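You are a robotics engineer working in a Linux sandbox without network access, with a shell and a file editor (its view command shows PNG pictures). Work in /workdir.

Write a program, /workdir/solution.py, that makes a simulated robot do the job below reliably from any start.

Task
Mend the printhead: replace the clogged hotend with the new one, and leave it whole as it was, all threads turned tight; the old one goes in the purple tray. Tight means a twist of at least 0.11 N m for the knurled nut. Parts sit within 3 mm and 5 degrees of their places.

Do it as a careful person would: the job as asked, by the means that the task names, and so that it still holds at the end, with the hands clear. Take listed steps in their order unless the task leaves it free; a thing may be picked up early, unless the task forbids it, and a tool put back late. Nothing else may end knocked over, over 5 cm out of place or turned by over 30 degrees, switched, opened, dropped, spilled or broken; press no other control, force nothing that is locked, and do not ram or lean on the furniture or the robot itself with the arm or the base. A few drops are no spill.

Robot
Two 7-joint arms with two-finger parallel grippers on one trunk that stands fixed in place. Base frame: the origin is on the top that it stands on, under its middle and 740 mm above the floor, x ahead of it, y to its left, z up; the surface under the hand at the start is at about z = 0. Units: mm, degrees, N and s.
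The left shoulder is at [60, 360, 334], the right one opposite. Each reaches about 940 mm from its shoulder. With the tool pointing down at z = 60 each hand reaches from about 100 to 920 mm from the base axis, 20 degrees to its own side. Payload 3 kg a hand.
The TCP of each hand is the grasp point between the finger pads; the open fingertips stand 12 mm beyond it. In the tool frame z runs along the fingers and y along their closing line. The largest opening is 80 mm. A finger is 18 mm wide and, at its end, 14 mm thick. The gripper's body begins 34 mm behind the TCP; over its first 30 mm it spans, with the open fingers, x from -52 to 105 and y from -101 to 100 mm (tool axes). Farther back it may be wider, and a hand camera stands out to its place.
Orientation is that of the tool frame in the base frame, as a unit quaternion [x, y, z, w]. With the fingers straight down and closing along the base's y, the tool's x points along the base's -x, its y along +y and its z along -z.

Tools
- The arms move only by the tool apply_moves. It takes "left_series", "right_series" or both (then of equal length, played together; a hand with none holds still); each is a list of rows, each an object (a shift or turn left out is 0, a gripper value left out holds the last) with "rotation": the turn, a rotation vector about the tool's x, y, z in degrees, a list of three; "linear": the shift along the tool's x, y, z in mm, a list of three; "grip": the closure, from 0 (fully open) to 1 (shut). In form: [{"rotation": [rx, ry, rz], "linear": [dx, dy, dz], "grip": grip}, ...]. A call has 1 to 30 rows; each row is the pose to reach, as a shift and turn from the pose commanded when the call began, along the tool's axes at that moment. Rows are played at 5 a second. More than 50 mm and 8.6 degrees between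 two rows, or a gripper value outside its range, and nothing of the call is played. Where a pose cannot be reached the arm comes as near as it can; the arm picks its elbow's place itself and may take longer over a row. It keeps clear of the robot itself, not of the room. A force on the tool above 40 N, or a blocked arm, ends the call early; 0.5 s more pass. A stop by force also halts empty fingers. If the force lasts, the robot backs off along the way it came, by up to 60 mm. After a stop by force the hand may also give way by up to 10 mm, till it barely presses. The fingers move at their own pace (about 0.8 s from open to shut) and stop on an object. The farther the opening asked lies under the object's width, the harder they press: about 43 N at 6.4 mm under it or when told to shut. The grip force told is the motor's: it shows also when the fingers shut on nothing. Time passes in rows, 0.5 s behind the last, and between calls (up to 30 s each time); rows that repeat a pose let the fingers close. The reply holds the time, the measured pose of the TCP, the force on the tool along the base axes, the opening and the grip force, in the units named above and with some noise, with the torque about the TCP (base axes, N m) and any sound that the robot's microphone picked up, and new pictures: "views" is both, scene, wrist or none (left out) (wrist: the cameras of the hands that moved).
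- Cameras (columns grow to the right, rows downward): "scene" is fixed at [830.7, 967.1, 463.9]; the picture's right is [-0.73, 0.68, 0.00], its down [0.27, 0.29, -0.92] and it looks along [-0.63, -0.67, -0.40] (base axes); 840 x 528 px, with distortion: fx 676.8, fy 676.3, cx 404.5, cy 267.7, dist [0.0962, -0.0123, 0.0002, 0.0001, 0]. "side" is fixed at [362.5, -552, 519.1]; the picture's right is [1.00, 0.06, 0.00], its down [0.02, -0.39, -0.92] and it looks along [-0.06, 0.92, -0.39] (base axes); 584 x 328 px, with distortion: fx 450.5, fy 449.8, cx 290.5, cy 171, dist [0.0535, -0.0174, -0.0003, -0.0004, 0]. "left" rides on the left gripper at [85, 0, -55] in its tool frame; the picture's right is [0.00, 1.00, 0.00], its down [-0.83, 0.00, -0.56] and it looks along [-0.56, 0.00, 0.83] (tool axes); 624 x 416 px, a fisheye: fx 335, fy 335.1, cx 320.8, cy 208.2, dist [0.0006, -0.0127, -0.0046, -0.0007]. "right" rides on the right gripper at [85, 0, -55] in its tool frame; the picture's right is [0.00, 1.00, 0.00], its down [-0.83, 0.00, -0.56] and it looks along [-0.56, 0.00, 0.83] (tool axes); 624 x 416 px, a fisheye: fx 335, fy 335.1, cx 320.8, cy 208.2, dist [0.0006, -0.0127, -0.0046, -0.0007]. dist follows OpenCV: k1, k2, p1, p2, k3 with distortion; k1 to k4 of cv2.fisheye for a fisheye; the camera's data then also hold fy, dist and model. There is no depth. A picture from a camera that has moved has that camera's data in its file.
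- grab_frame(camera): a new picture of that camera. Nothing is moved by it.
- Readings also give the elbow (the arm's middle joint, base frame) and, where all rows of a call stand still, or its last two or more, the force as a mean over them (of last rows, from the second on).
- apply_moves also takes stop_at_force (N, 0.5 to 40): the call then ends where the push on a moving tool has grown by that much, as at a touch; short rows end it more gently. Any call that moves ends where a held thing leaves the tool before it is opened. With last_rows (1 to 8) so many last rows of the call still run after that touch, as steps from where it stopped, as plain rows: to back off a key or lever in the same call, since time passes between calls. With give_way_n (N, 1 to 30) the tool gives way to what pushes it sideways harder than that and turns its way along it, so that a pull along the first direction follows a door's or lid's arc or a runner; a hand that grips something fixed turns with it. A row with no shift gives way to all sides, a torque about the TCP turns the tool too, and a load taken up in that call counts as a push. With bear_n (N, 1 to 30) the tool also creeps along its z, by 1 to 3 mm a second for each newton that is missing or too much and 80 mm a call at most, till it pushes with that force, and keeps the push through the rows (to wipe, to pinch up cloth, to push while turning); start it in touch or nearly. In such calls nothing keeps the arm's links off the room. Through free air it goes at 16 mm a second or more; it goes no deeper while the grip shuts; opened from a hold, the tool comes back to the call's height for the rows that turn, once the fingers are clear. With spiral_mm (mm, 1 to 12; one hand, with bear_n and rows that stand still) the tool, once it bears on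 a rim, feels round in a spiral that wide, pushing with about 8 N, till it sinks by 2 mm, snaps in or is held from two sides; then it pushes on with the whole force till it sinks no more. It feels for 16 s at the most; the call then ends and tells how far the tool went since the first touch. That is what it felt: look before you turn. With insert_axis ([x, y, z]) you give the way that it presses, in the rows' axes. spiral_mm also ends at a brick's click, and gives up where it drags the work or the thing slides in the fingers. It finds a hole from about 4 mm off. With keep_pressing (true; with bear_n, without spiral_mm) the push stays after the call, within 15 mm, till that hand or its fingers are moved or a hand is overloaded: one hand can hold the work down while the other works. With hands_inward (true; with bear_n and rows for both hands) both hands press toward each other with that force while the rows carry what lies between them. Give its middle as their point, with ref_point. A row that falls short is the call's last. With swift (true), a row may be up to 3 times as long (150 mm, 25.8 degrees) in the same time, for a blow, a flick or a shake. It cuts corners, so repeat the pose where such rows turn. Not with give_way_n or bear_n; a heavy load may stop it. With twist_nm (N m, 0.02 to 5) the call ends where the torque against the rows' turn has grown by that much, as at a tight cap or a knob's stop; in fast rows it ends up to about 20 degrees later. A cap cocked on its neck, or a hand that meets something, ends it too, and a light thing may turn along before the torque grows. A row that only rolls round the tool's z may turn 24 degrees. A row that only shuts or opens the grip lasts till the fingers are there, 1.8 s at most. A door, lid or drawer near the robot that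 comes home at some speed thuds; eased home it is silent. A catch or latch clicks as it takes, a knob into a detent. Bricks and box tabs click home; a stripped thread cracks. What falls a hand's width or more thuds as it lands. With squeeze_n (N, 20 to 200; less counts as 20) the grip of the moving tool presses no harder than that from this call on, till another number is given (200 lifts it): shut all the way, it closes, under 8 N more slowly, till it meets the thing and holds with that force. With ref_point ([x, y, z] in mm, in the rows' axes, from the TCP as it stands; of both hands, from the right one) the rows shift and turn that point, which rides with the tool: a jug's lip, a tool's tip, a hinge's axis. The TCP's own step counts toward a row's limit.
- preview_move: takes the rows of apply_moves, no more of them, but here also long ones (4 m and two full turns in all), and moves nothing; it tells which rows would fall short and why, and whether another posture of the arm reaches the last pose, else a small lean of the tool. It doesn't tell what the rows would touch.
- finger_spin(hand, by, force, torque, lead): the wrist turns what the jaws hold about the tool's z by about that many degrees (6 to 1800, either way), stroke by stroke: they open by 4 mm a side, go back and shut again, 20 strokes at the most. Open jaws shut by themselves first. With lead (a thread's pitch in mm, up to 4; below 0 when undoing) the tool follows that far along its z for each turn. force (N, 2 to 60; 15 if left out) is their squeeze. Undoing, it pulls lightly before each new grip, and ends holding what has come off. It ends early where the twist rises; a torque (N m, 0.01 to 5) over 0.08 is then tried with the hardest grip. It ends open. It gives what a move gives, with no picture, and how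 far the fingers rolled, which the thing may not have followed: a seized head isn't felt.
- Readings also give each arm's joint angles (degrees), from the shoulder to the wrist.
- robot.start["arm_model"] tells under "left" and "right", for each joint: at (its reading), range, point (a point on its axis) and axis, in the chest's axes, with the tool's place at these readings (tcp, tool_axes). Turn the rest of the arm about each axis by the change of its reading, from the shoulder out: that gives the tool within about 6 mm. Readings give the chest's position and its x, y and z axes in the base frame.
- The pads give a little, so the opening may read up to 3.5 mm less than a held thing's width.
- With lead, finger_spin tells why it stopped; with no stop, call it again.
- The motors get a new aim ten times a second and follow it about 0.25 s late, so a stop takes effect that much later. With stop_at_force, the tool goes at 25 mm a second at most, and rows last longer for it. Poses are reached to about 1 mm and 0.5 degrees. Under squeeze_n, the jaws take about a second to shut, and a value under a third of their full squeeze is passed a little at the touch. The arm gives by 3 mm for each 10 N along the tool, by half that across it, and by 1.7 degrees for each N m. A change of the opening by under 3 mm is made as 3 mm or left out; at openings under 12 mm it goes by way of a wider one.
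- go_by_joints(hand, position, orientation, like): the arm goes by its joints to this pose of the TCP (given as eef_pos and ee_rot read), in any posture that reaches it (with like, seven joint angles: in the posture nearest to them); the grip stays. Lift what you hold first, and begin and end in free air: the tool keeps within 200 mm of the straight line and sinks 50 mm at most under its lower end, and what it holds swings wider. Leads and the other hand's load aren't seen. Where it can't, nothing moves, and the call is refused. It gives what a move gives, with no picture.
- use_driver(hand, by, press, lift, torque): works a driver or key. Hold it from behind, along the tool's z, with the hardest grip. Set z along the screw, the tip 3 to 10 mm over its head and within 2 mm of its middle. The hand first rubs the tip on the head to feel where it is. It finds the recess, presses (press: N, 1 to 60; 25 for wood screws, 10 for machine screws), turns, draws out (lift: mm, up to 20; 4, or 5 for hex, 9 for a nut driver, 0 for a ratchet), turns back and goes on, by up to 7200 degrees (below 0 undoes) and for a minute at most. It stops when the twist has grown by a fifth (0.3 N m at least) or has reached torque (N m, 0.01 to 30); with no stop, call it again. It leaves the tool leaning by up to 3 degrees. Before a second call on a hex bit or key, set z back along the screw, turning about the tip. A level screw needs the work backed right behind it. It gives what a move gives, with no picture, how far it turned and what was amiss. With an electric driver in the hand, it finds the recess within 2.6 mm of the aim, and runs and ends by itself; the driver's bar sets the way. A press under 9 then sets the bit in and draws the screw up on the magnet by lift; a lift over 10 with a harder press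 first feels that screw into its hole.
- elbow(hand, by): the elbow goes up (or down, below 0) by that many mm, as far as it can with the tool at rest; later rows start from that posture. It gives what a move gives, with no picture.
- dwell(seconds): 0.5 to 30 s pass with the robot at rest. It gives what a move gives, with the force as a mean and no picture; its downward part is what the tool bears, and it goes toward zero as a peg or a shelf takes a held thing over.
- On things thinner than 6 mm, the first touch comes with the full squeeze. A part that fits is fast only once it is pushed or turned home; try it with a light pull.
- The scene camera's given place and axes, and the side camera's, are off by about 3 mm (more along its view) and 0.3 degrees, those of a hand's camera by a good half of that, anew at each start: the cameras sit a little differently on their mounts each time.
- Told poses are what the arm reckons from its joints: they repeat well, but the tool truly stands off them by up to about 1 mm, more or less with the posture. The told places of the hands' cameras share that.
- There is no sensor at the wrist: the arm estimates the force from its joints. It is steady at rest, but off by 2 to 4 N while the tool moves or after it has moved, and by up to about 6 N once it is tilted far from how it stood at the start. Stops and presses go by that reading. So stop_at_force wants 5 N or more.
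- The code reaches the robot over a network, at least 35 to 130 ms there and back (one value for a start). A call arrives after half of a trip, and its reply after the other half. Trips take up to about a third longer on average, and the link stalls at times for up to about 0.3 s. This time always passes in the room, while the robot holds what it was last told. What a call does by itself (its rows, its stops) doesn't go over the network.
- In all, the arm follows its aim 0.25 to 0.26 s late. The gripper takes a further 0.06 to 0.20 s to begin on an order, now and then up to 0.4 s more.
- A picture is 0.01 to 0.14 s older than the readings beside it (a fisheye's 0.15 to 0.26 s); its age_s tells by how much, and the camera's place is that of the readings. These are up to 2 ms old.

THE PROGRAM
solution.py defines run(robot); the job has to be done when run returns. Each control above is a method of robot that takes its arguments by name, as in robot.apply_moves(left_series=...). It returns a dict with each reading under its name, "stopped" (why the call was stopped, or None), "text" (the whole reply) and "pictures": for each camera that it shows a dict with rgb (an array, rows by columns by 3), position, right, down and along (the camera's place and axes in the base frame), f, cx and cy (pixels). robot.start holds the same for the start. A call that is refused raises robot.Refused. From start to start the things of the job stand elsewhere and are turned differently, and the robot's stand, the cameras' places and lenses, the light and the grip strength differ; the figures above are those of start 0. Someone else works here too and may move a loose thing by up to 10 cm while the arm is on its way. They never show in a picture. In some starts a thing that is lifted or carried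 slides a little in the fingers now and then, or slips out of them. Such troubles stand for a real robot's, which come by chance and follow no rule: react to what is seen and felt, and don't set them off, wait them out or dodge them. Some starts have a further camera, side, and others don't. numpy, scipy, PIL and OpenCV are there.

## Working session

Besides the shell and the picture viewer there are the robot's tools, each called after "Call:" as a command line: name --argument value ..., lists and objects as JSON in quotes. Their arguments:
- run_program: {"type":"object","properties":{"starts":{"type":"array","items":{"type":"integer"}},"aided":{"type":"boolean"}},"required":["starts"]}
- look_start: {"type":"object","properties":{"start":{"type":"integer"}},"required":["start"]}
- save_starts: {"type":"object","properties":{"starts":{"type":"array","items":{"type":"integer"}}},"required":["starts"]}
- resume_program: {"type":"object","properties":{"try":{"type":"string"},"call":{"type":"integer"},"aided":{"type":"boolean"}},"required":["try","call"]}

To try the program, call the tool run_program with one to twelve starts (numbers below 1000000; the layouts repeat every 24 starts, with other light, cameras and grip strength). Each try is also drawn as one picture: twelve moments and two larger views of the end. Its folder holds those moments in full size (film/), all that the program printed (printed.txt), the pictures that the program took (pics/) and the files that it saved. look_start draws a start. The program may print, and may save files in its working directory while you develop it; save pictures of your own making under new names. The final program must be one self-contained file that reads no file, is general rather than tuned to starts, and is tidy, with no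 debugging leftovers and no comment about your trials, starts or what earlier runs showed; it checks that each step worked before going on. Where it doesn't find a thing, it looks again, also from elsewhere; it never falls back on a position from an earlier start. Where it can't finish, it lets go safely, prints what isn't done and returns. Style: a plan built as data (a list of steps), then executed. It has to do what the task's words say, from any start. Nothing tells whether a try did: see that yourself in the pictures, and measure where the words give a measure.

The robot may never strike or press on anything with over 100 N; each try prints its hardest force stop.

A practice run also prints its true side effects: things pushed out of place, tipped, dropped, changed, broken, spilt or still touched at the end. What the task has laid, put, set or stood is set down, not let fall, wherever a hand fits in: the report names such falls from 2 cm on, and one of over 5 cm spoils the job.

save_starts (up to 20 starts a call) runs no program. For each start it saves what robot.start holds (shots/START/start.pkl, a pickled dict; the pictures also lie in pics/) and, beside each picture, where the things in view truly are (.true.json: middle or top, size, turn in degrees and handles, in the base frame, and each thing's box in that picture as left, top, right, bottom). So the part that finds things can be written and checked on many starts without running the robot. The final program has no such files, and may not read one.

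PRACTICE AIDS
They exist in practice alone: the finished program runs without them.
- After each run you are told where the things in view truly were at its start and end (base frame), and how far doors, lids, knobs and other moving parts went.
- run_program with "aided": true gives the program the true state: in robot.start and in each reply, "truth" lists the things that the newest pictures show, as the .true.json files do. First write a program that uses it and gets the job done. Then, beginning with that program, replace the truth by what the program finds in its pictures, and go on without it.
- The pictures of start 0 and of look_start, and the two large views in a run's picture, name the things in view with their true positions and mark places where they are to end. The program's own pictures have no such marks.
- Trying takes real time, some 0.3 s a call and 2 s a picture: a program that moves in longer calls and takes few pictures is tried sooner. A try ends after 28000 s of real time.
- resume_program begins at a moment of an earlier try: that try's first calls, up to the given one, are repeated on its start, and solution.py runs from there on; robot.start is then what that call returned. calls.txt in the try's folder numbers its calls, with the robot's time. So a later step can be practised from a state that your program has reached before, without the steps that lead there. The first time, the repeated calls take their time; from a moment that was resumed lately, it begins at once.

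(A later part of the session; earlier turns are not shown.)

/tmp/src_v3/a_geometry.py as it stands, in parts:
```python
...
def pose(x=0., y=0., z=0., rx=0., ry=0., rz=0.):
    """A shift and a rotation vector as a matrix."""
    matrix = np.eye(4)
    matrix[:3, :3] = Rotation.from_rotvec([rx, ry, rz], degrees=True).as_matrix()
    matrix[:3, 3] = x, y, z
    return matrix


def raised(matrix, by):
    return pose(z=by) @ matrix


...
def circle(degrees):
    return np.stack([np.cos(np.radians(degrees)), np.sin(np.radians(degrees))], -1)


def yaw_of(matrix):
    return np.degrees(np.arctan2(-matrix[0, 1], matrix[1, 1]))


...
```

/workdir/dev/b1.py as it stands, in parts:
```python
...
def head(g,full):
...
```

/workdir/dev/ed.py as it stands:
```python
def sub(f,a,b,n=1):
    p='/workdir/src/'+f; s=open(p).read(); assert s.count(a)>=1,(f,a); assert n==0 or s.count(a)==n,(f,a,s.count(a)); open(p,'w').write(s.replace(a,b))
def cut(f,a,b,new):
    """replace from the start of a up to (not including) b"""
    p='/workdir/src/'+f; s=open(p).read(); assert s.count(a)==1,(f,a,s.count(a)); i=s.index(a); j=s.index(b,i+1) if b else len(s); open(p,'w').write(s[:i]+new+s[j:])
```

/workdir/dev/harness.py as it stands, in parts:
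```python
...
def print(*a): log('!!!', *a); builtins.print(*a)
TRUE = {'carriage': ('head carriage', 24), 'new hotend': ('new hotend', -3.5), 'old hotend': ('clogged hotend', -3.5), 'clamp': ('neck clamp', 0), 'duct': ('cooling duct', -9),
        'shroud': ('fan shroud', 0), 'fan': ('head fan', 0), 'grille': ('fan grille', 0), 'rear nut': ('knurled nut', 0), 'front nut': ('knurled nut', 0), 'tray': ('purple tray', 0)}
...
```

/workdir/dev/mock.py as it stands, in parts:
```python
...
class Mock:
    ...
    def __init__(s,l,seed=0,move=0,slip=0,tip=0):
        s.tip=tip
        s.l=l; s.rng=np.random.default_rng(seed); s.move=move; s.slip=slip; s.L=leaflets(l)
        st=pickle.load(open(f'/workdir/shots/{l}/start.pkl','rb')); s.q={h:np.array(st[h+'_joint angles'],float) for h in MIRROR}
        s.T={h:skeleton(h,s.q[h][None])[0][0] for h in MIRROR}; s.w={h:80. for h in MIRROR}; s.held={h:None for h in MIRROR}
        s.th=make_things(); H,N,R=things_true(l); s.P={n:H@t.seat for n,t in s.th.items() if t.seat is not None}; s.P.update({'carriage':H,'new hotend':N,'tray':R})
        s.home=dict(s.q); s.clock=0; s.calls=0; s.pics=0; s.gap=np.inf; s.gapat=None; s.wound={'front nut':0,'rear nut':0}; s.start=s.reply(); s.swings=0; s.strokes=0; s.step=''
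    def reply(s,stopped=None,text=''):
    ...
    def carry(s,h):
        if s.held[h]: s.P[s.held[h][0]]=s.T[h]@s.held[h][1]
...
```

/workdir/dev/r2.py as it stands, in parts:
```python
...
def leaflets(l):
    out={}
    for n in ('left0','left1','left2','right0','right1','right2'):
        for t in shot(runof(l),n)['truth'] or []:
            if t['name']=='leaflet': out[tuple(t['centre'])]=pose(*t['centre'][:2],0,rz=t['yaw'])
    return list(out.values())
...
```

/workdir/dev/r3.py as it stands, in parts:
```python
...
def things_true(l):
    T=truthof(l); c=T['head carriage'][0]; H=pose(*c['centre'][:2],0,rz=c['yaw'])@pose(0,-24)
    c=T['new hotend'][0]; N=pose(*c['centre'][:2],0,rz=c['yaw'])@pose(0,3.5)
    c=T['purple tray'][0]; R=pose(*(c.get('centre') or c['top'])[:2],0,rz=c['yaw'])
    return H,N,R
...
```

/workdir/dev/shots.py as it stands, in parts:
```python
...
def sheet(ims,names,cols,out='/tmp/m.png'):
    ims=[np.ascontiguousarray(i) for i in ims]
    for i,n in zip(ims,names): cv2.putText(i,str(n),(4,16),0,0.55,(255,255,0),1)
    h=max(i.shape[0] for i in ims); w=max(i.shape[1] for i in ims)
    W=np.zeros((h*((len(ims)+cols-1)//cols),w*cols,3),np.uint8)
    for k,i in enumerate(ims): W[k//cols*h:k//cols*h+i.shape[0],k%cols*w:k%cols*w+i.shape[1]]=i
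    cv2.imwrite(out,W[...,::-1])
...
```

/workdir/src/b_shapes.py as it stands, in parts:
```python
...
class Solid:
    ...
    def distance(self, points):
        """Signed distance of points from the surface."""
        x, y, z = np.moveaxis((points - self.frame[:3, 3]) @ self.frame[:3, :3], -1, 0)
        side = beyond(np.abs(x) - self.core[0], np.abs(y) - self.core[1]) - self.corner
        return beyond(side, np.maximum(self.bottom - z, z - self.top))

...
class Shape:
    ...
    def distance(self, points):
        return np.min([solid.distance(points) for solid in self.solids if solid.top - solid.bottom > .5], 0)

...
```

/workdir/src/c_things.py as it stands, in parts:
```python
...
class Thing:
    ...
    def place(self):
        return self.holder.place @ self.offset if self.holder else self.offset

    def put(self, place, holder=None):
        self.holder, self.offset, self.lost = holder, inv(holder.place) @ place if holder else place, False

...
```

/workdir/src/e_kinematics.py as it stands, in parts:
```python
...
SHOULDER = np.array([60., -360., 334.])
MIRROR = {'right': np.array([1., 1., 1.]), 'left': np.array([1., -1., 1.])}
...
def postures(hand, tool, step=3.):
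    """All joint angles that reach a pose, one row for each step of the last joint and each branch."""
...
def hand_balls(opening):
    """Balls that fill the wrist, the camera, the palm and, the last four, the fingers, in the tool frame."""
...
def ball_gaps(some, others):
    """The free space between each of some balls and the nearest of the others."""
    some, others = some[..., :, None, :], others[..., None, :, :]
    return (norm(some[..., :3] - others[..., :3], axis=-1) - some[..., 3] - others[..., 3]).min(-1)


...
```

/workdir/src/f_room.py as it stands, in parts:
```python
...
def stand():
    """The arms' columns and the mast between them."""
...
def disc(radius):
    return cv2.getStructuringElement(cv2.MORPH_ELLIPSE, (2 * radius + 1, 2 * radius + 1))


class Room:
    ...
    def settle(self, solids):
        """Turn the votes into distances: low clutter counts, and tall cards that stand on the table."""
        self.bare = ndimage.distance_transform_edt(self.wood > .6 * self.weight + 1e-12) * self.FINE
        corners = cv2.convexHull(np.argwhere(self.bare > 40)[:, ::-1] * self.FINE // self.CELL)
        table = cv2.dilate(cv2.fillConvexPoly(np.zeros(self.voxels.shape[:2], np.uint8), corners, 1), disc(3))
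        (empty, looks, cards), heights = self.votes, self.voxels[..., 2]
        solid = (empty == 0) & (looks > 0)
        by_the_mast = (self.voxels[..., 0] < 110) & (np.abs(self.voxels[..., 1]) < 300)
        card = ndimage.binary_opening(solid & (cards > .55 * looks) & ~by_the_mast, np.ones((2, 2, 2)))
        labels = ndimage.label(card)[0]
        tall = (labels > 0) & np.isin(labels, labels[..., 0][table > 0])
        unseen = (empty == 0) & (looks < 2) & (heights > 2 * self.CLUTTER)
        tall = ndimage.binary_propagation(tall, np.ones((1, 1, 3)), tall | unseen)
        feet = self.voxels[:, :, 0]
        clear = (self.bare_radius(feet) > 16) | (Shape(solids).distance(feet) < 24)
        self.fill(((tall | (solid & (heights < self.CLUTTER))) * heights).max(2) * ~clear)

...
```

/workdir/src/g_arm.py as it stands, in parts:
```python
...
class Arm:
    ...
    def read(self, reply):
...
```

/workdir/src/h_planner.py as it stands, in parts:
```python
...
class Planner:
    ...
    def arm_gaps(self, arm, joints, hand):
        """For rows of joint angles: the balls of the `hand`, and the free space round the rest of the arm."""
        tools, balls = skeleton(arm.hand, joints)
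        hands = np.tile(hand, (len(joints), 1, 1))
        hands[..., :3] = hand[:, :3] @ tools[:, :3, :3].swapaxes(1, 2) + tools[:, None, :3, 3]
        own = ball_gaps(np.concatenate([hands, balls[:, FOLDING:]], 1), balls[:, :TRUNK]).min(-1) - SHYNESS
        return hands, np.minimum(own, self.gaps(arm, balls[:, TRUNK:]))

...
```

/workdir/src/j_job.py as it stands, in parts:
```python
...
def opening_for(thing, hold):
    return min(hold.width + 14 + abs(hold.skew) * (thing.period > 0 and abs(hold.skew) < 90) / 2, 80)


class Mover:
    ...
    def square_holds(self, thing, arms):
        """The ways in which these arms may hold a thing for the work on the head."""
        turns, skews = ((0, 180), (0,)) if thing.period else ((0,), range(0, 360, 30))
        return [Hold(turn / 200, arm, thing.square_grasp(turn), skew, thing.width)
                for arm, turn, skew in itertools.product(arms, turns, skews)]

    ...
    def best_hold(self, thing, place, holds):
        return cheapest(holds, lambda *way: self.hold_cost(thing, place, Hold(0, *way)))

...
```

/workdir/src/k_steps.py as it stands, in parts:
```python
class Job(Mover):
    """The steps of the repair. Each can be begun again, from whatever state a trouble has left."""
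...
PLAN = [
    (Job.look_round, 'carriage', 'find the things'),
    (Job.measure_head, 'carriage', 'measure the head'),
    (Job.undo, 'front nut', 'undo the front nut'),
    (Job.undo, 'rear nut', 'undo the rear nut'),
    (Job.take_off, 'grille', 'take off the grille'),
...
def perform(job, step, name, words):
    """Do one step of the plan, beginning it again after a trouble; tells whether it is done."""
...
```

```bash
cd /workdir/dev; cat > y2.py <<'EOF'
from mock import *
import mock
l=int(sys.argv[1]); W=mock.W=Mock(l); job=W.job=Job(W)
for step in PLAN[:2]: perform(job,*step)
H=job.head.place; print('head',H[:2,3],yaw_of(H),'r',[norm((H[:3,3]-MIRROR[h]*SHOULDER)[:2]).round() for h in('left','right')])
for n in ('front nut','rear nut','grille','duct','clamp','old hotend'):
    t=job.things[n]; print(n,t.place[:3,3],[round(job.best_hold(t,t.place,job.square_holds(t,[a]))[0],1) for a in job.arms])
def total(H,arm): 
    job.head.put(H); return [round(job.best_hold(t,t.place,job.square_holds(t,[arm]))[0],1) for t in map(job.things.get,('front nut','rear nut','grille','duct','clamp','old hotend'))]
for a in range(0,360,45):
    for d in (20,40): P=pose(*d*circle(a))@H; print(a,d,total(P,job.arms[0]),total(P,job.arms[1]))
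EOF
python3 y2.py 2 | sed 's/np.float64//g; s/[()]//g'
```

```text
head [227.56 305.17] -143.0 r [176.0, 686.0]
front nut [199.55 309.1   92.  ] [inf, inf]
rear nut [255.57 301.23  92.  ] [6.0, 0.3]
grille [227.56 305.17  84.  ] [inf, 2.9]
duct [215.52 321.14  45.  ] [inf, inf]
clamp [239.59 289.19  45.  ] [8.5, 0.4]
old hotend [227.8  304.85  34.  ] [inf, 3.3]
0 20 [inf, 5.4, 7.8, inf, 6.4, inf] [inf, 0.2, 0.5, inf, 0.2, 0.9]
0 40 [inf, 6.1, 5.1, 8.4, 5.8, 5.7] [1.3, 0.2, 0.4, 1.7, 0.2, 0.5]
45 20 [inf, 5.2, inf, inf, 7.3, inf] [inf, 0.7, 2.4, inf, 0.7, 3.0]
45 40 [inf, 5.4, 7.4, inf, 6.1, inf] [inf, 1.0, 1.9, inf, 0.8, 2.6]
90 20 [inf, 7.0, inf, inf, inf, inf] [inf, 1.2, inf, inf, 2.1, inf]
90 40 [inf, 7.7, inf, inf, inf, inf] [inf, 2.4, inf, inf, 5.2, inf]
135 20 [inf, inf, inf, inf, inf, inf] [inf, 1.7, inf, inf, 3.1, inf]
135 40 [inf, inf, inf, inf, inf, inf] [inf, inf, inf, inf, inf, inf]
180 20 [inf, inf, inf, inf, inf, inf] [inf, 1.1, inf, inf, 2.5, inf]
180 40 [inf, inf, inf, inf, inf, inf] [inf, 4.5, inf, inf, inf, inf]
225 20 [inf, 7.8, inf, inf, inf, inf] [inf, 0.1, 3.0, inf, 0.8, 4.1]
225 40 [inf, inf, inf, inf, inf, inf] [inf, 0.2, 3.4, inf, 1.8, inf]
270 20 [inf, 5.3, inf, inf, 8.5, inf] [5.0, 0.0, 0.6, inf, 0.1, 0.9]
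270 40 [inf, 5.3, 8.9, inf, 7.0, inf] [1.7, 0.1, 0.2, 3.4, 0.1, 0.3]
315 20 [inf, 5.3, 7.9, inf, 6.6, inf] [3.6, 0.1, 0.2, 4.0, 0.1, 0.7]
315 40 [inf, 5.9, 5.2, 8.5, 5.7, 6.1] [0.3, 0.2, 0.1, 0.7, 0.2, 0.1]
```

```bash
cd /workdir; ls runs/015_start122 | head -5; python3 - <<'EOF'
import cv2,glob
fs=glob.glob('/workdir/shots/2/pics/*.png')+glob.glob('/workdir/shots/2/*.png'); print(fs)
a=cv2.imread([f for f in fs if 'scene' in f][0]); b=cv2.imread([f for f in glob.glob('/workdir/shots/3/pics/*.png')+glob.glob('/workdir/shots/3/*.png') if 'scene' in f][0])
import numpy as np
h=min(a.shape[0],b.shape[0]); cv2.imwrite('/tmp/m.png',np.hstack([a[:h],b[:h]]))
EOF
```

```text
calls.txt
film
film.png
log.txt
pics
['/workdir/shots/2/pics/000_scene.png', '/workdir/shots/2/pics/000_left.png', '/workdir/shots/2/pics/000_right.png', '/workdir/shots/2/pics/000_side.png']
```

View /tmp/m.png

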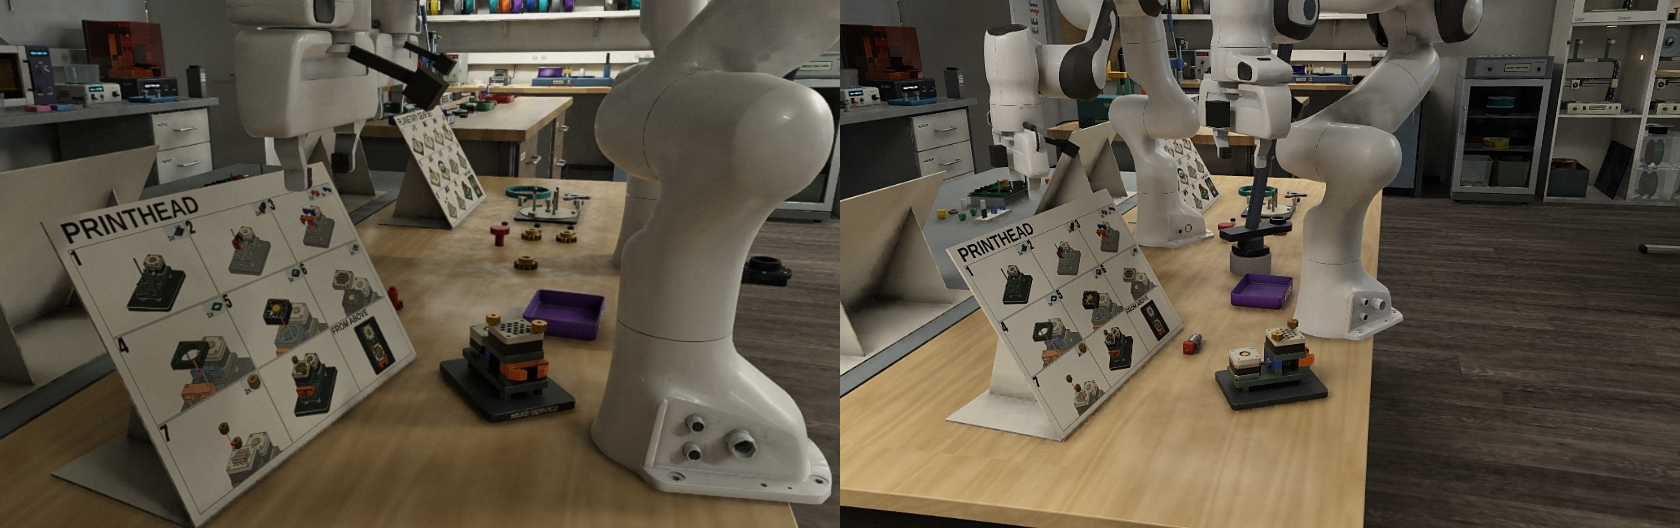

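```bash
cd /workdir/dev; cat > y3.py <<'EOF'
from mock import *
import mock
l=int(sys.argv[1]); W=mock.W=Mock(l); job=W.job=Job(W)
for step in PLAN[:2]: perform(job,*step)
P=job.planner; arm=job.arms[sys.argv[2]=='r']
for n in ('front nut','duct','old hotend'):
  t=job.things[n]
  for hold in job.square_holds(t,[arm]):
    T=t.place@pose(rz=hold.skew)@hold.grasp; out=[]
    for z in (T[2,3],132):
        tool=raised(T,z-T[2,3]); hand=hand_balls(opening_for(t,hold)); B=np.c_[carry(tool,hand[:,:3]),hand[:,3]]
        st=P.room.stand.distance(B[:,:3])-B[:,3]; idl=ball_gaps(B,P.idle[arm.hand]); rm=P.room.distance(B[:,:3])-B[:,3]
        Q=postures(arm.hand,tool,5.); g=P.arm_gaps(arm,Q,hand)[1] if len(Q) else np.array([-99])
        out.append('stand %.0f(%d) idle %.0f(%d) room %.0f n %d arm %.0f'%(st.min(),st.argmin(),idl.min(),idl.argmin(),rm.min(),len(Q),g.max()))
    print(n,hold.skew,hold.cost,*out,sep=' | ')
EOF
python3 y3.py 2 r; grep -n -i "short\|REFUS\|blocked" ../runs/015_start122/log.txt ../runs/018_start170/log.txt | cut -c1-330 | head -12
```

```text
front nut | 0 | 0.0 | stand 8(5) idle 5(0) room 146 n 29 arm -15 | stand 14(2) idle -0(0) room 153 n 29 arm -10
front nut | 30 | 0.0 | stand 7(2) idle 5(0) room 119 n 29 arm -15 | stand 7(2) idle -0(0) room 124 n 29 arm -10
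front nut | 60 | 0.0 | stand 12(6) idle 5(0) room 116 n 29 arm -15 | stand 12(2) idle -0(0) room 122 n 29 arm -10
front nut | 90 | 0.0 | stand -18(8) idle 5(0) room 140 n 29 arm -15 | stand -18(8) idle -0(0) room 147 n 29 arm -10
front nut | 120 | 0.0 | stand -41(8) idle -17(8) room 127 n 29 arm -15 | stand -41(8) idle -13(10) room 131 n 29 arm -10
front nut | 150 | 0.0 | stand -25(8) idle -1(8) room 125 n 17 arm -15 | stand -25(8) idle -0(0) room 130 n 17 arm -10
front nut | 180 | 0.0 | stand -18(4) idle 5(0) room 146 n 20 arm -15 | stand -18(4) idle -0(0) room 153 n 20 arm -10
front nut | 210 | 0.0 | stand -47(4) idle -20(4) room 171 n 21 arm -15 | stand -47(4) idle -23(4) room 177 n 21 arm -10
front nut | 240 | 0.0 | stand -26(4) idle -0(4) room 170 n 29 arm -15 | stand -26(4) idle -2(4) room 177 n 29 arm -10
front nut | 270 | 0.0 | stand -18(7) idle 5(0) room 153 n 29 arm -15 | stand -18(7) idle -0(0) room 159 n 29 arm -10
front nut | 300 | 0.0 | stand -41(7) idle -17(7) room 127 n 29 arm -15 | stand -41(7) idle -13(9) room 131 n 29 arm -10
front nut | 330 | 0.0 | stand -25(7) idle -1(7) room 125 n 29 arm -15 | stand -25(7) idle -0(0) room 130 n 29 arm -10
duct | 0 | 0.0 | stand -2(7) idle 26(0) room 121 n 22 arm -8 | stand 13(7) idle 1(0) room 139 n 23 arm -8
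duct | 0 | 0.9 | stand -15(4) idle 26(0) room 121 n 14 arm -8 | stand -0(4) idle 1(0) room 142 n 14 arm -8
old hotend | 0 | 0.0 | stand 22(7) idle 49(0) room 104 n 24 arm 15 | stand 37(7) idle 24(0) room 126 n 25 arm 13
old hotend | 0 | 0.9 | stand -6(4) idle 49(0) room 104 n 16 arm 15 | stand 9(4) idle 24(0) room 126 n 16 arm 13
../runs/015_start122/log.txt:57:   REFUSED swing<travel<approach [  79.   35.   -0.   95.    0.   50. -109.] it found no way there; nothing moved
../runs/015_start122/log.txt:60:   REFUSED swing<travel<approach [  79.   35.   -0.   95.    0.   50. -109.] it found no way there; nothing moved
../runs/015_start122/log.txt:63:   REFUSED swing<travel<approach [  79.   35.   -0.   95.    0.   50. -109.] it found no way there; nothing moved
../runs/018_start170/log.txt:65:   REFUSED swing<travel<calibrate [  78.  -15.  -48.  167.  154.  -25. -179.] it found no way there; nothing moved
../runs/018_start170/log.txt:67:   REFUSED swing<travel<calibrate [  78.  -15.  -48.  167.  154.  -25. -179.] it found no way there; nothing moved
../runs/018_start170/log.txt:69:   REFUSED swing<travel<calibrate [  78.  -15.  -48.  167.  154.  -25. -179.] it found no way there; nothing moved
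../runs/018_start170/log.txt:73:   REFUSED swing<travel<calibrate [  78.  -15.  -48.  167.  154.  -25. -179.] it found no way there; nothing moved
../runs/018_start170/log.txt:149:   REFUSED swing<travel<calibrate [ -45.  -16.   51.  167. -152.  -26.  106.] it found no way there; nothing moved
../runs/018_start170/log.txt:151:   REFUSED swing<travel<calibrate [ -45.  -16.   51.  167. -152.  -26.  106.] it found no way there; nothing moved
../runs/018_start170/log.txt:153:   REFUSED swing<travel<calibrate [ -45.  -16.   51.  167. -152.  -26.  106.] it found no way there; nothing moved
../runs/018_start170/log.txt:155:   REFUSED swing<travel<calibrate [ -45.  -16.   51.  167. -152.  -26.  106.] it found no way there; nothing moved
../runs/018_start170/log.txt:200:   REFUSED swing<travel<calibrate [  76.  -15.  -46.  167.  154.  -25. -179.] it found no way there; nothing moved
```

```bash
cd /workdir/dev; cat > y2.py <<'EOF'
from mock import *
import mock
for l in map(int,sys.argv[1:]):
    W=mock.W=Mock(l); job=W.job=Job(W); perform(job,*PLAN[0]); job.head.put(W.P['carriage'])
    H=job.head.place
    def total(H,arm): 
        job.head.put(H); return np.array([job.best_hold(t,t.place,job.square_holds(t,[arm]))[0] for t in map(job.things.get,('front nut','rear nut','grille','duct','clamp','old hotend'))]).round(1)
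    print(l,'head',H[:2,3].round(),round(yaw_of(H)),'r',[int(norm((H[:3,3]-MIRROR[h]*SHOULDER)[:2])) for h in('left','right')],*[total(H,a) for a in job.arms])
    if min(total(H,a).sum() for a in job.arms)>8:
        r=[(total(pose(*42*circle(a))@H,arm),a,arm.hand) for a in range(0,360,45) for arm in job.arms]
        print('      best',min(r,key=lambda x:x[0].sum()))
EOF
export OMP_NUM_THREADS=1 OPENBLAS_NUM_THREADS=1; python3 y2.py $(seq 0 11) > /tmp/a.txt & python3 y2.py $(seq 12 23) > /tmp/b.txt; wait; cat /tmp/a.txt /tmp/b.txt
```

```text
0 head [328. 505.] -69 r [304, 905] [5.1 2.  4.3 6.7 3.3 4.4] [inf inf inf inf inf inf]
      best (array([2.8, 1. , 1.1, 3.4, 0.6, 1. ]), 0, 'left')
1 head [ 587. -231.] 113 r [791, 542] [0.5 2.7 0.8 0.5 2.  0.9] [0.4 1.2 0.2 0.2 1.7 0.3]
2 head [228. 305.] -143 r [176, 685] [inf 6.  inf inf 8.5 inf] [inf 0.5 3.  inf 0.5 3.4]
      best (array([0.4, 0.3, 0.2, 0.7, 0.3, 0.2]), 315, 'right')
3 head [288. 519.] -107 r [278, 908] [6.2 3.3 6.1 6.5 4.3 6.1] [inf inf inf inf inf inf]
      best (array([4.2, 0.6, 2.9, 3.4, 2.5, 3.3]), 45, 'left')
4 head [ 572. -363.] 118 r [885, 512] [inf inf inf inf inf inf] [0.3 0.5 0.3 0.4 0.5 0.3]
5 head [ 461. -142.] -162 r [642, 455] [0.5 0.6 1.4 1.4 1.7 1.5] [2.2 1.3 1.7 1.1 2.1 1.6]
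6 head [274. 293.] -139 r [224, 687] [7.6 6.3 5.5 6.7 6.2 5.8] [0.4 0.3 0.2 0.7 0.3 0.2]
7 head [365. 449.] -149 r [317, 864] [4.  0.8 3.  3.4 3.3 3.4] [inf inf inf inf inf inf]
      best (array([1.6, 1.1, 1.6, 1.5, 1.5, 1.3]), 45, 'left')
8 head [ 655. -336.] 119 r [915, 595] [inf inf inf inf inf inf] [0.2 0.2 0.4 0.3 0.3 0.4]
9 head [ 542. -205.] 113 r [742, 506] [1.1 3.3 2.4 1.1 5.6 2.8] [0.3 2.4 1.6 0.5 4.8 1.7]
      best (array([0.3, 0.5, 0.3, 0.3, 0.5, 0.3]), 45, 'right')
10 head [ 684. -315.] -168 r [918, 625] [inf inf inf inf inf inf] [0.3 0.2 0.3 0.4 0.3 0.3]
11 head [311. 548.] -140 r [313, 942] [4.2 1.2 3.  3.4 3.3 3.4] [inf inf inf inf inf inf]
      best (array([1.3, 0.9, 1.3, 0.9, 0.7, 1.4]), 45, 'left')
12 head [304. 400.] -106 r [247, 797] [5.3 7.  6.1 5.5 6.7 6.1] [inf inf inf inf 5.3 inf]
      best (array([1.8, 1.2, 1.7, 2.9, 0.9, 1.7]), 315, 'right')
13 head [427. -72.] -159 r [566, 467] [0.5 0.5 1.3 1.4 1.3 1.3] [1.6 0.6 1.6 1.2 2.  1.6]
14 head [ 483. -277.] 143 r [764, 431] [0.6 1.8 1.8 1.5 2.6 1.8] [1.4 2.2 3.6 1.3 3.8 3.8]
      best (array([0.5, 0.5, 0.2, 0.4, 1.2, 0.2]), 45, 'right')
15 head [ 590. -312.] 163 r [855, 532] [inf inf inf inf inf inf] [0.3 0.3 0.3 0.3 0.3 0.3]
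16 head [255. 223.] -90 r [238, 614] [5.8 6.  5.8 6.1 6.3 6.1] [0.3 0.2 0.3 0.4 0.4 0.3]
17 head [240. 178.] -64 r [255, 567] [6.8 6.1 6.6 6.5 6.7 6.6] [0.2 0.2 0.4 0.4 0.5 0.4]
18 head [333. 409.] -171 r [277, 815] [6.4 4.2 6.9 5.8 7.3 7.2] [inf inf inf inf 3.4 inf]
      best (array([4. , 0.4, 1.5, 3.4, 0.7, 1.5]), 270, 'right')
19 head [297. 483.] -99 r [267, 875] [5.8 4.1 6.7 6.2 5.4 6.7] [inf inf inf inf inf inf]
      best (array([6.1, 1.1, 3.3, 4.6, 3.4, 3.5]), 45, 'left')
20 head [185. -69.] 163 r [446, 316] [1.5 0.5 3.4 4.1 3.7 5.6] [1.3 3.8 4.2 2.6 5.5 5.8]
      best (array([1.5, 0.9, 0.6, 0.6, 1.1, 0.3]), 45, 'right')
21 head [ 533. -180.] 147 r [717, 506] [0.5 0.5 1.3 1.3 1.5 1.3] [0.3 0.7 0.4 0.3 1.3 0.4]
22 head [ 719. -292.] 144 r [926, 662] [inf inf inf inf inf inf] [0.3 0.3 0.2 0.3 0.2 0.2]
23 head [ 645. -267.] 94 r [857, 592] [inf inf inf inf inf inf] [0.2 0.4 0.3 0.3 0.3 0.3]
```

```bash
grep -E "leaflet -?[0-9]+ (left|right)|^[36] OK" /tmp/mk/all1.txt | cut -c1-230 | head -40; cd /workdir/dev; grep -n "def leaflets" -A8 r*.py | head -14; cat w3.py | head -30
```

```text
      leaflet -29 right 40 16 ball 6 [ 635. -223.  252.   32.] room 172 [  15.   12.   -3.  126.    1.   42. -119.] ['travel', '<genexpr>', 'swing', '<genexpr>', 'go']
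      leaflet -30 right 40 10 ball 6 [ 641. -208.  255.   32.] room 175 [ 15.  23.   5. 111. -20.  53.  28.] ['travel', '<genexpr>', 'swing', '<genexpr>', 'go']
3 OK  ['left'] sim 803 calls 425 swings 100 pics 57 strokes 42 cpu 91 max 23 leaflet -30 (put in the new hotend)
      leaflet 10 right 1 0 ball 23 [365. -84. 230.  55.] room 16 [  45.   26.  -13.  141.   22.   14. -119.] ['put_aside', 'set_down', 'lower', 'feel', 'play']
      leaflet 8 right 1 0 ball 23 [365. -83. 228.  55.] room 15 [  45.   26.  -13.  141.   23.   14. -119.] ['put_aside', 'set_down', 'lower', 'feel', 'play']
      leaflet 7 right 1 0 ball 23 [366. -82. 226.  55.] room 14 [  46.   27.  -13.  141.   24.   14. -120.] ['put_aside', 'set_down', 'lower', 'feel', 'play']
      leaflet 6 right 1 0 ball 23 [367. -81. 225.  55.] room 13 [  46.   27.  -13.  141.   25.   14. -121.] ['put_aside', 'set_down', 'lower', 'feel', 'play']
      leaflet 4 right 1 0 ball 23 [367. -80. 223.  55.] room 12 [  46.   27.  -13.  141.   25.   14. -121.] ['put_aside', 'set_down', 'lower', 'feel', 'play']
      leaflet 3 right 1 0 ball 23 [368. -79. 221.  55.] room 11 [  46.   28.  -13.  140.   26.   14. -122.] ['put_aside', 'set_down', 'lower', 'feel', 'play']
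      leaflet 2 right 1 0 ball 23 [368. -78. 221.  55.] room 10 [  47.   28.  -13.  140.   27.   14. -122.] ['put_aside', 'set_down', 'let_go', 'grip', 'play']
      leaflet 9 right 1 0 ball 23 [365. -83. 233.  55.] room 16 [  46.   25.  -13.  141.   23.   15. -119.] ['take', 'pick', 'straddle', 'feel', 'play']
      leaflet 8 right 1 0 ball 23 [365. -82. 231.  55.] room 14 [  46.   26.  -13.  141.   24.   15. -120.] ['take', 'pick', 'straddle', 'feel', 'play']
      leaflet 7 right 1 0 ball 23 [366. -81. 229.  55.] room 13 [  46.   26.  -14.  141.   24.   15. -120.] ['take', 'pick', 'straddle', 'feel', 'play']
      leaflet 5 right 1 0 ball 23 [367. -80. 227.  55.] room 12 [  47.   27.  -14.  141.   25.   14. -121.] ['take', 'pick', 'straddle', 'feel', 'play']
      leaflet 4 right 1 0 ball 23 [367. -79. 225.  55.] room 11 [  47.   27.  -14.  141.   26.   14. -122.] ['take', 'pick', 'straddle', 'feel', 'play']
      leaflet 3 right 1 0 ball 23 [368. -78. 223.  55.] room 11 [  47.   27.  -14.  141.   27.   14. -122.] ['take', 'pick', 'straddle', 'feel', 'play']
      leaflet 2 right 1 0 ball 23 [368. -78. 221.  55.] room 10 [  47.   28.  -14.  140.   27.   14. -123.] ['take', 'pick', 'straddle', 'feel', 'play']
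      leaflet 1 right 1 0 ball 23 [369. -77. 221.  55.] room 9 [  48.   28.  -14.  140.   28.   14. -123.] ['take', 'pick', 'close_on', 'grip', 'play']
      leaflet 6 right 1 0 ball 23 [367. -80. 245.  55.] room 12 [  51.   24.  -18.  142.   26.   17. -121.] ['bring', 'take', 'pick', 'rise', 'play']
6 OK  ['right'] sim 779 calls 437 swings 96 pics 55 strokes 71 cpu 70 max 22 leaflet 1 (put on the shroud)
r2.py:10:def leaflets(l):
r2.py-11-    out={}
r2.py-12-    for n in ('left0','left1','left2','right0','right1','right2'):
r2.py-13-        for t in shot(runof(l),n)['truth'] or []:
r2.py-14-            if t['name']=='leaflet': out[tuple(t['centre'])]=pose(*t['centre'][:2],0,rz=t['yaw'])
r2.py-15-    return list(out.values())
r2.py-16-if __name__=='__main__':
r2.py-17-  for l in (0,2,4,7,10,13,16,19,22):
r2.py-18-    for n in ('left0','left1','left2','right0','right1','right2'):
from mock import *
import lib
out=[]
for l in range(24):
    import mock
    W=mock.W=Mock(l); job=W.job=Job(W); perform(job,*PLAN[0]); room=job.planner.room
    pickle.dump((room.bare,room.heights,room.votes),open(f'/tmp/mk/room{l}.pkl','wb'))
    L=min(W.L,key=lambda L:norm(L[:2,3]-[300,0])); res=[]
    for z in (20,45,70,100,140,200):
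        x=np.arange(-205,206,10.); P=np.r_[np.c_[x,0*x-96+146*z/265,0*x+z],np.c_[x,0*x+96-46*z/265,0*x+z]]
        d=room.distance(carry(L,P)); res.append('%3.0f/%3.0f'%(np.percentile(d,70),d.max()))
    print(l,*res,flush=True)
```

```bash
cd /workdir/dev; cat > y4.py <<'EOF'
from mock import *
import mock
ims=[]
for l in range(24):
    W=mock.W=Mock(l); job=W.job=Job(W); perform(job,*PLAN[0]); room=job.planner.room
    im=cv2.applyColorMap((room.heights/280*255).astype(np.uint8),cv2.COLORMAP_TURBO)[...,::-1]; im=cv2.resize(im,None,fx=3,fy=3,interpolation=0).copy()
    im[(room.bare>0)&(cv2.resize(room.heights.astype(np.float32),None,fx=3,fy=3,interpolation=0)==0)]=(150,120,60)
    px=lambda p: np.rint((p[...,:2]-room.LOW[:2])/4).astype(np.int32)[...,::-1]
    H,N,R=things_true(l)
    for L in leaflets(l): cv2.polylines(im,[px(carry(L,[[-210,-96,0],[210,-96,0],[210,96,0],[-210,96,0]]))],True,(255,255,255))
    cv2.polylines(im,[px(carry(H,[[-58,-54,0],[58,-54,0],[58,102,0],[-58,102,0]]))],True,(0,255,0))
    cv2.circle(im,px(N[:3,3]).tolist(),6,(255,0,0),-1); cv2.circle(im,px(R[:3,3]).tolist(),14,(255,0,255))
    for y in (-360,0,360): cv2.circle(im,px(np.array([60*(y!=0),y,0])).tolist(),16,(255,255,255),2)
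    ims.append(im[::-1,::-1])
sheet(ims[:12],range(12),4,'/tmp/m.png'); sheet(ims[12:],range(12,24),4,'/tmp/m2.png')
EOF
python3 y4.py
```

```text
(no output)
```

View /tmp/m.png

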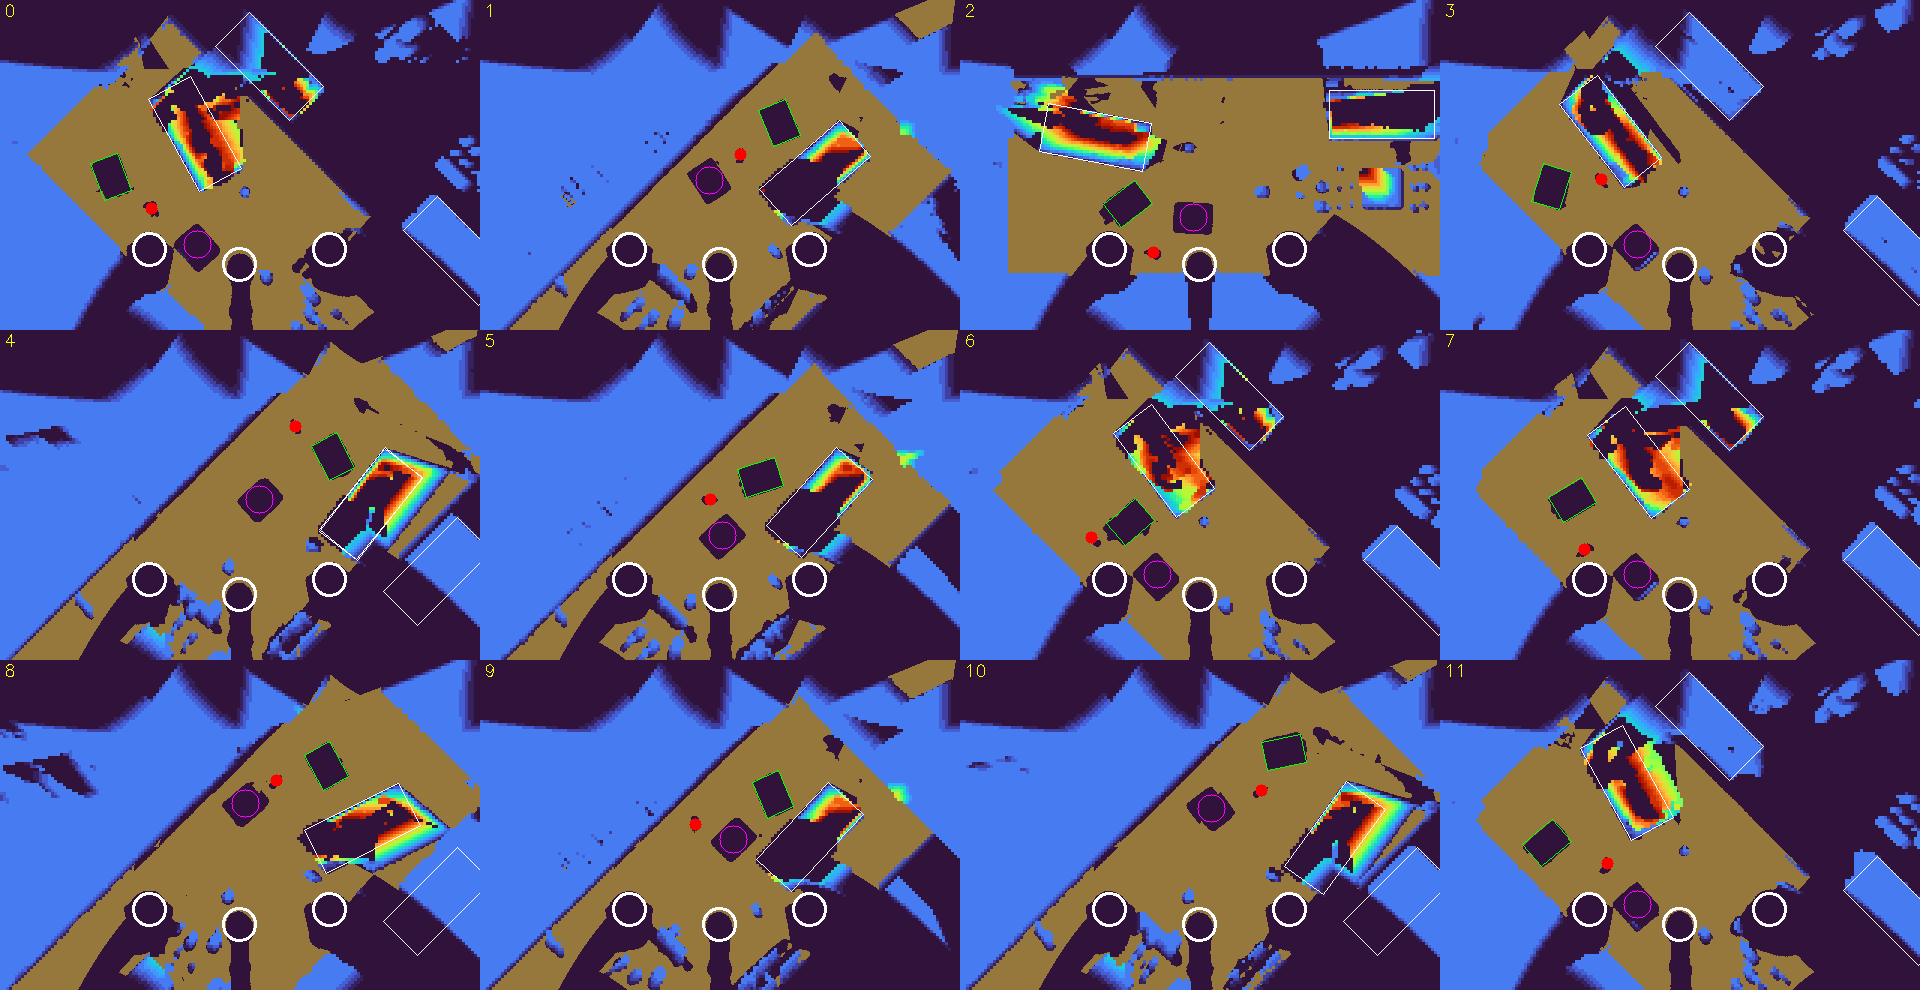

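View /tmp/m2.png

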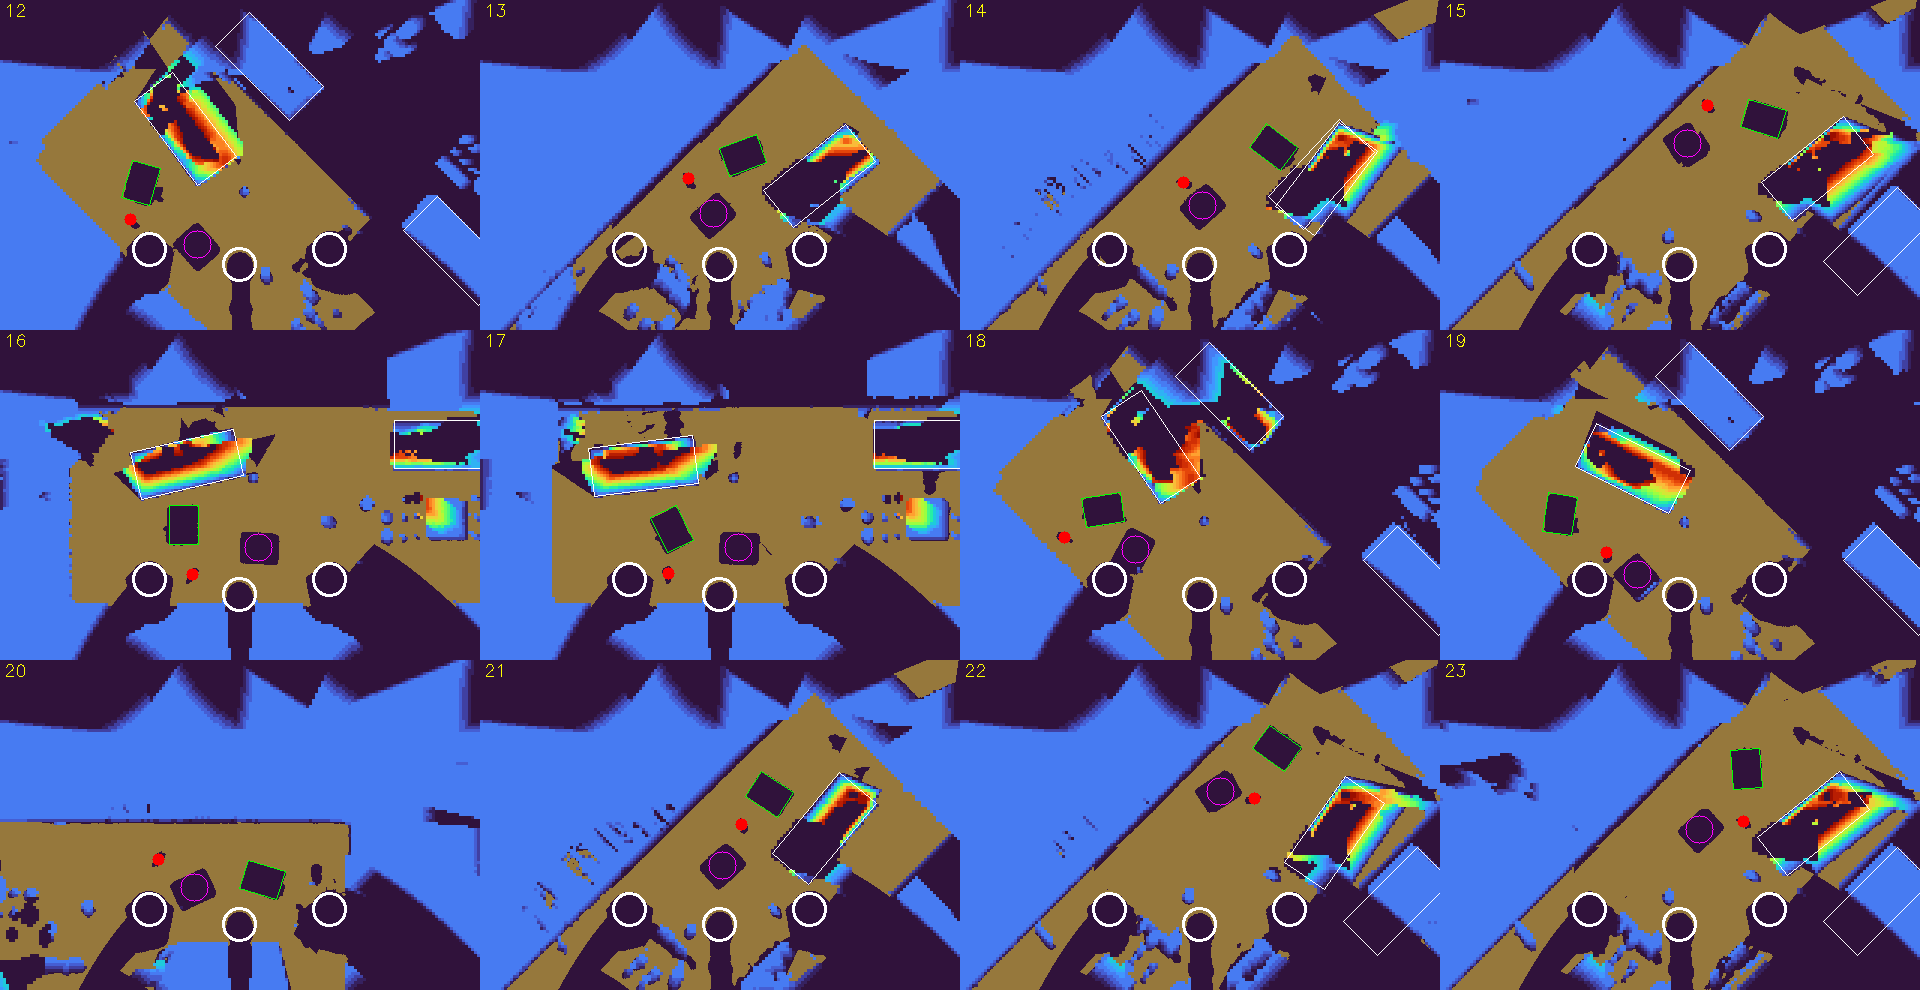

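```bash
cd /workdir/dev; python3 - <<'EOF'
from ed import *
sub('f_room.py','''        table = cv2.dilate(cv2.fillConvexPoly(np.zeros(self.voxels.shape[:2], np.uint8), corners, 1), disc(3))
        (empty, looks, cards), heights = self.votes, self.voxels[..., 2]
''','''        (empty, looks, cards), heights = self.votes, self.voxels[..., 2]
        tables = cv2.dilate(cv2.fillConvexPoly((empty[..., 0] > 0).astype(np.uint8), corners, 1), disc(3))
''')
sub('f_room.py','labels[..., 0][table > 0]','labels[..., 0][tables > 0]')
sub('f_room.py','tall cards that stand on the table.','tall cards that stand on a table.')
s=open('y4.py').read().replace("room.heights/280*255","np.minimum(room.heights/280*235,235)").replace("sheet(ims[:12],range(12),4,'/tmp/m.png'); sheet(ims[12:],range(12,24),4,'/tmp/m2.png')","sheet([cv2.resize(i,None,fx=.66,fy=.66,interpolation=cv2.INTER_AREA) for i in ims],range(24),6,'/tmp/m.png')"); open('y4.py','w').write(s)
EOF
python3 y4.py
```

```text
(no output)
```

View /tmp/m.png

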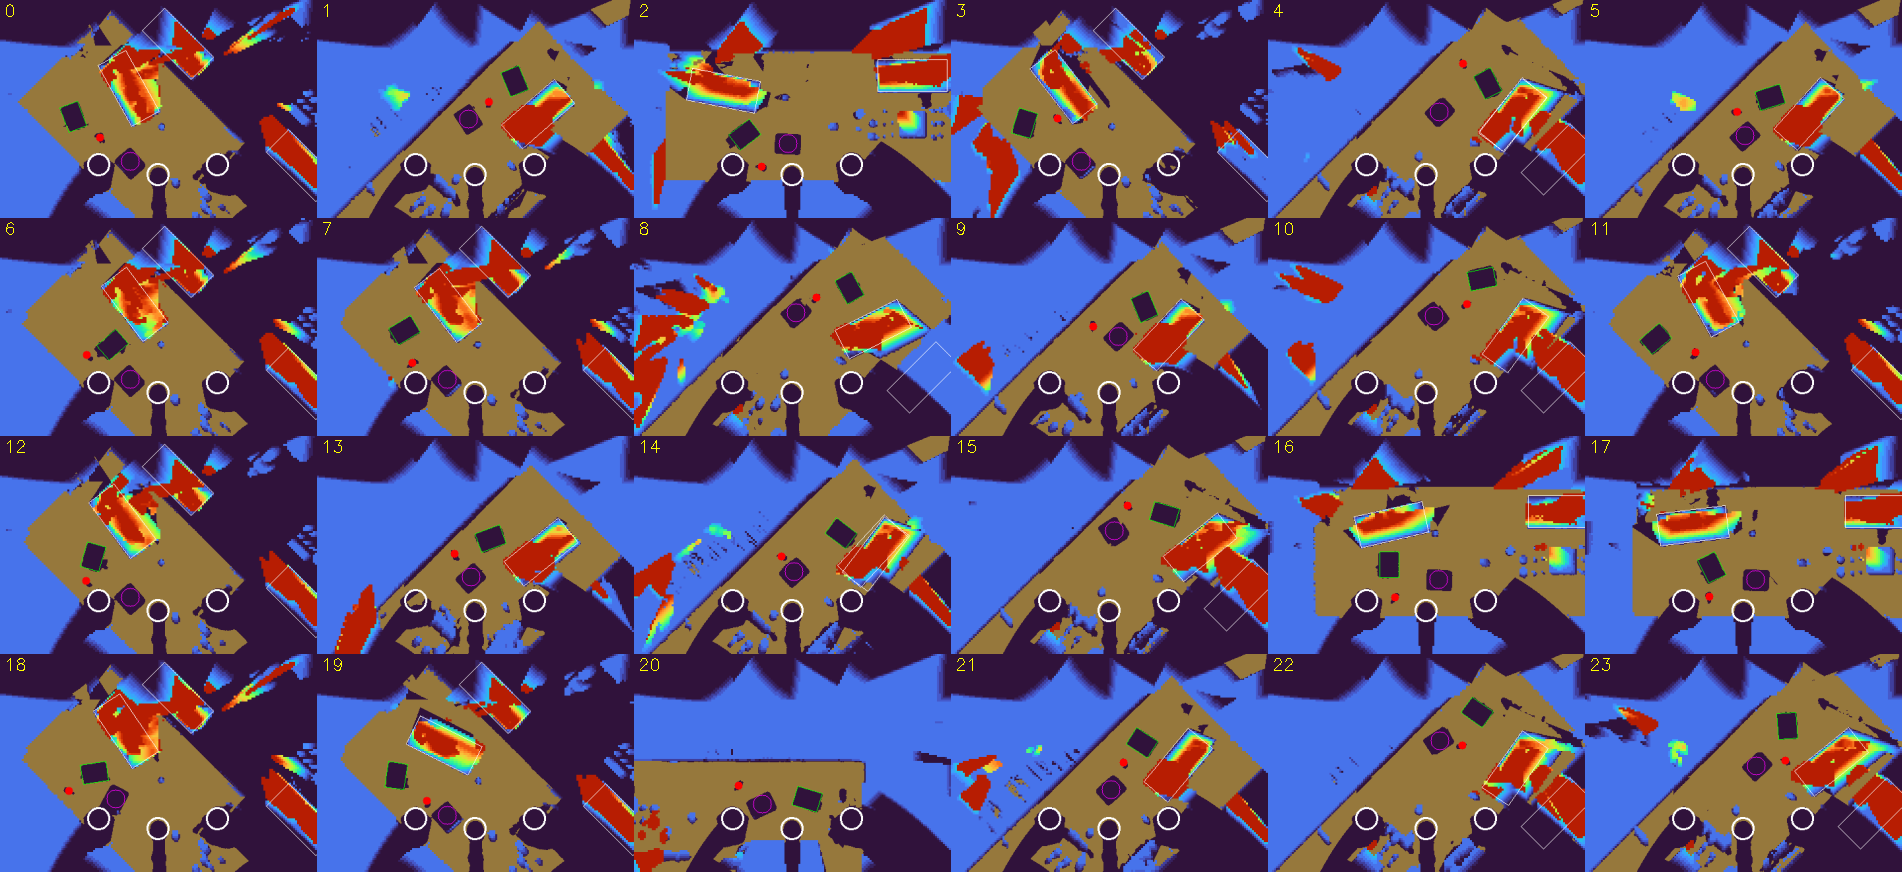

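```bash
cd /workdir/dev; python3 - <<'EOF'
from ed import *
sub('f_room.py','''        tables = cv2.dilate(cv2.fillConvexPoly((empty[..., 0] > 0).astype(np.uint8), corners, 1), disc(3))
''','''        tops = cv2.morphologyEx((empty[..., 0] > 0).astype(np.uint8), cv2.MORPH_OPEN, disc(12))
        tables = cv2.dilate(cv2.fillConvexPoly(tops, corners, 1), disc(3))
''')
EOF
python3 y4.py
```

```text
(no output)
```

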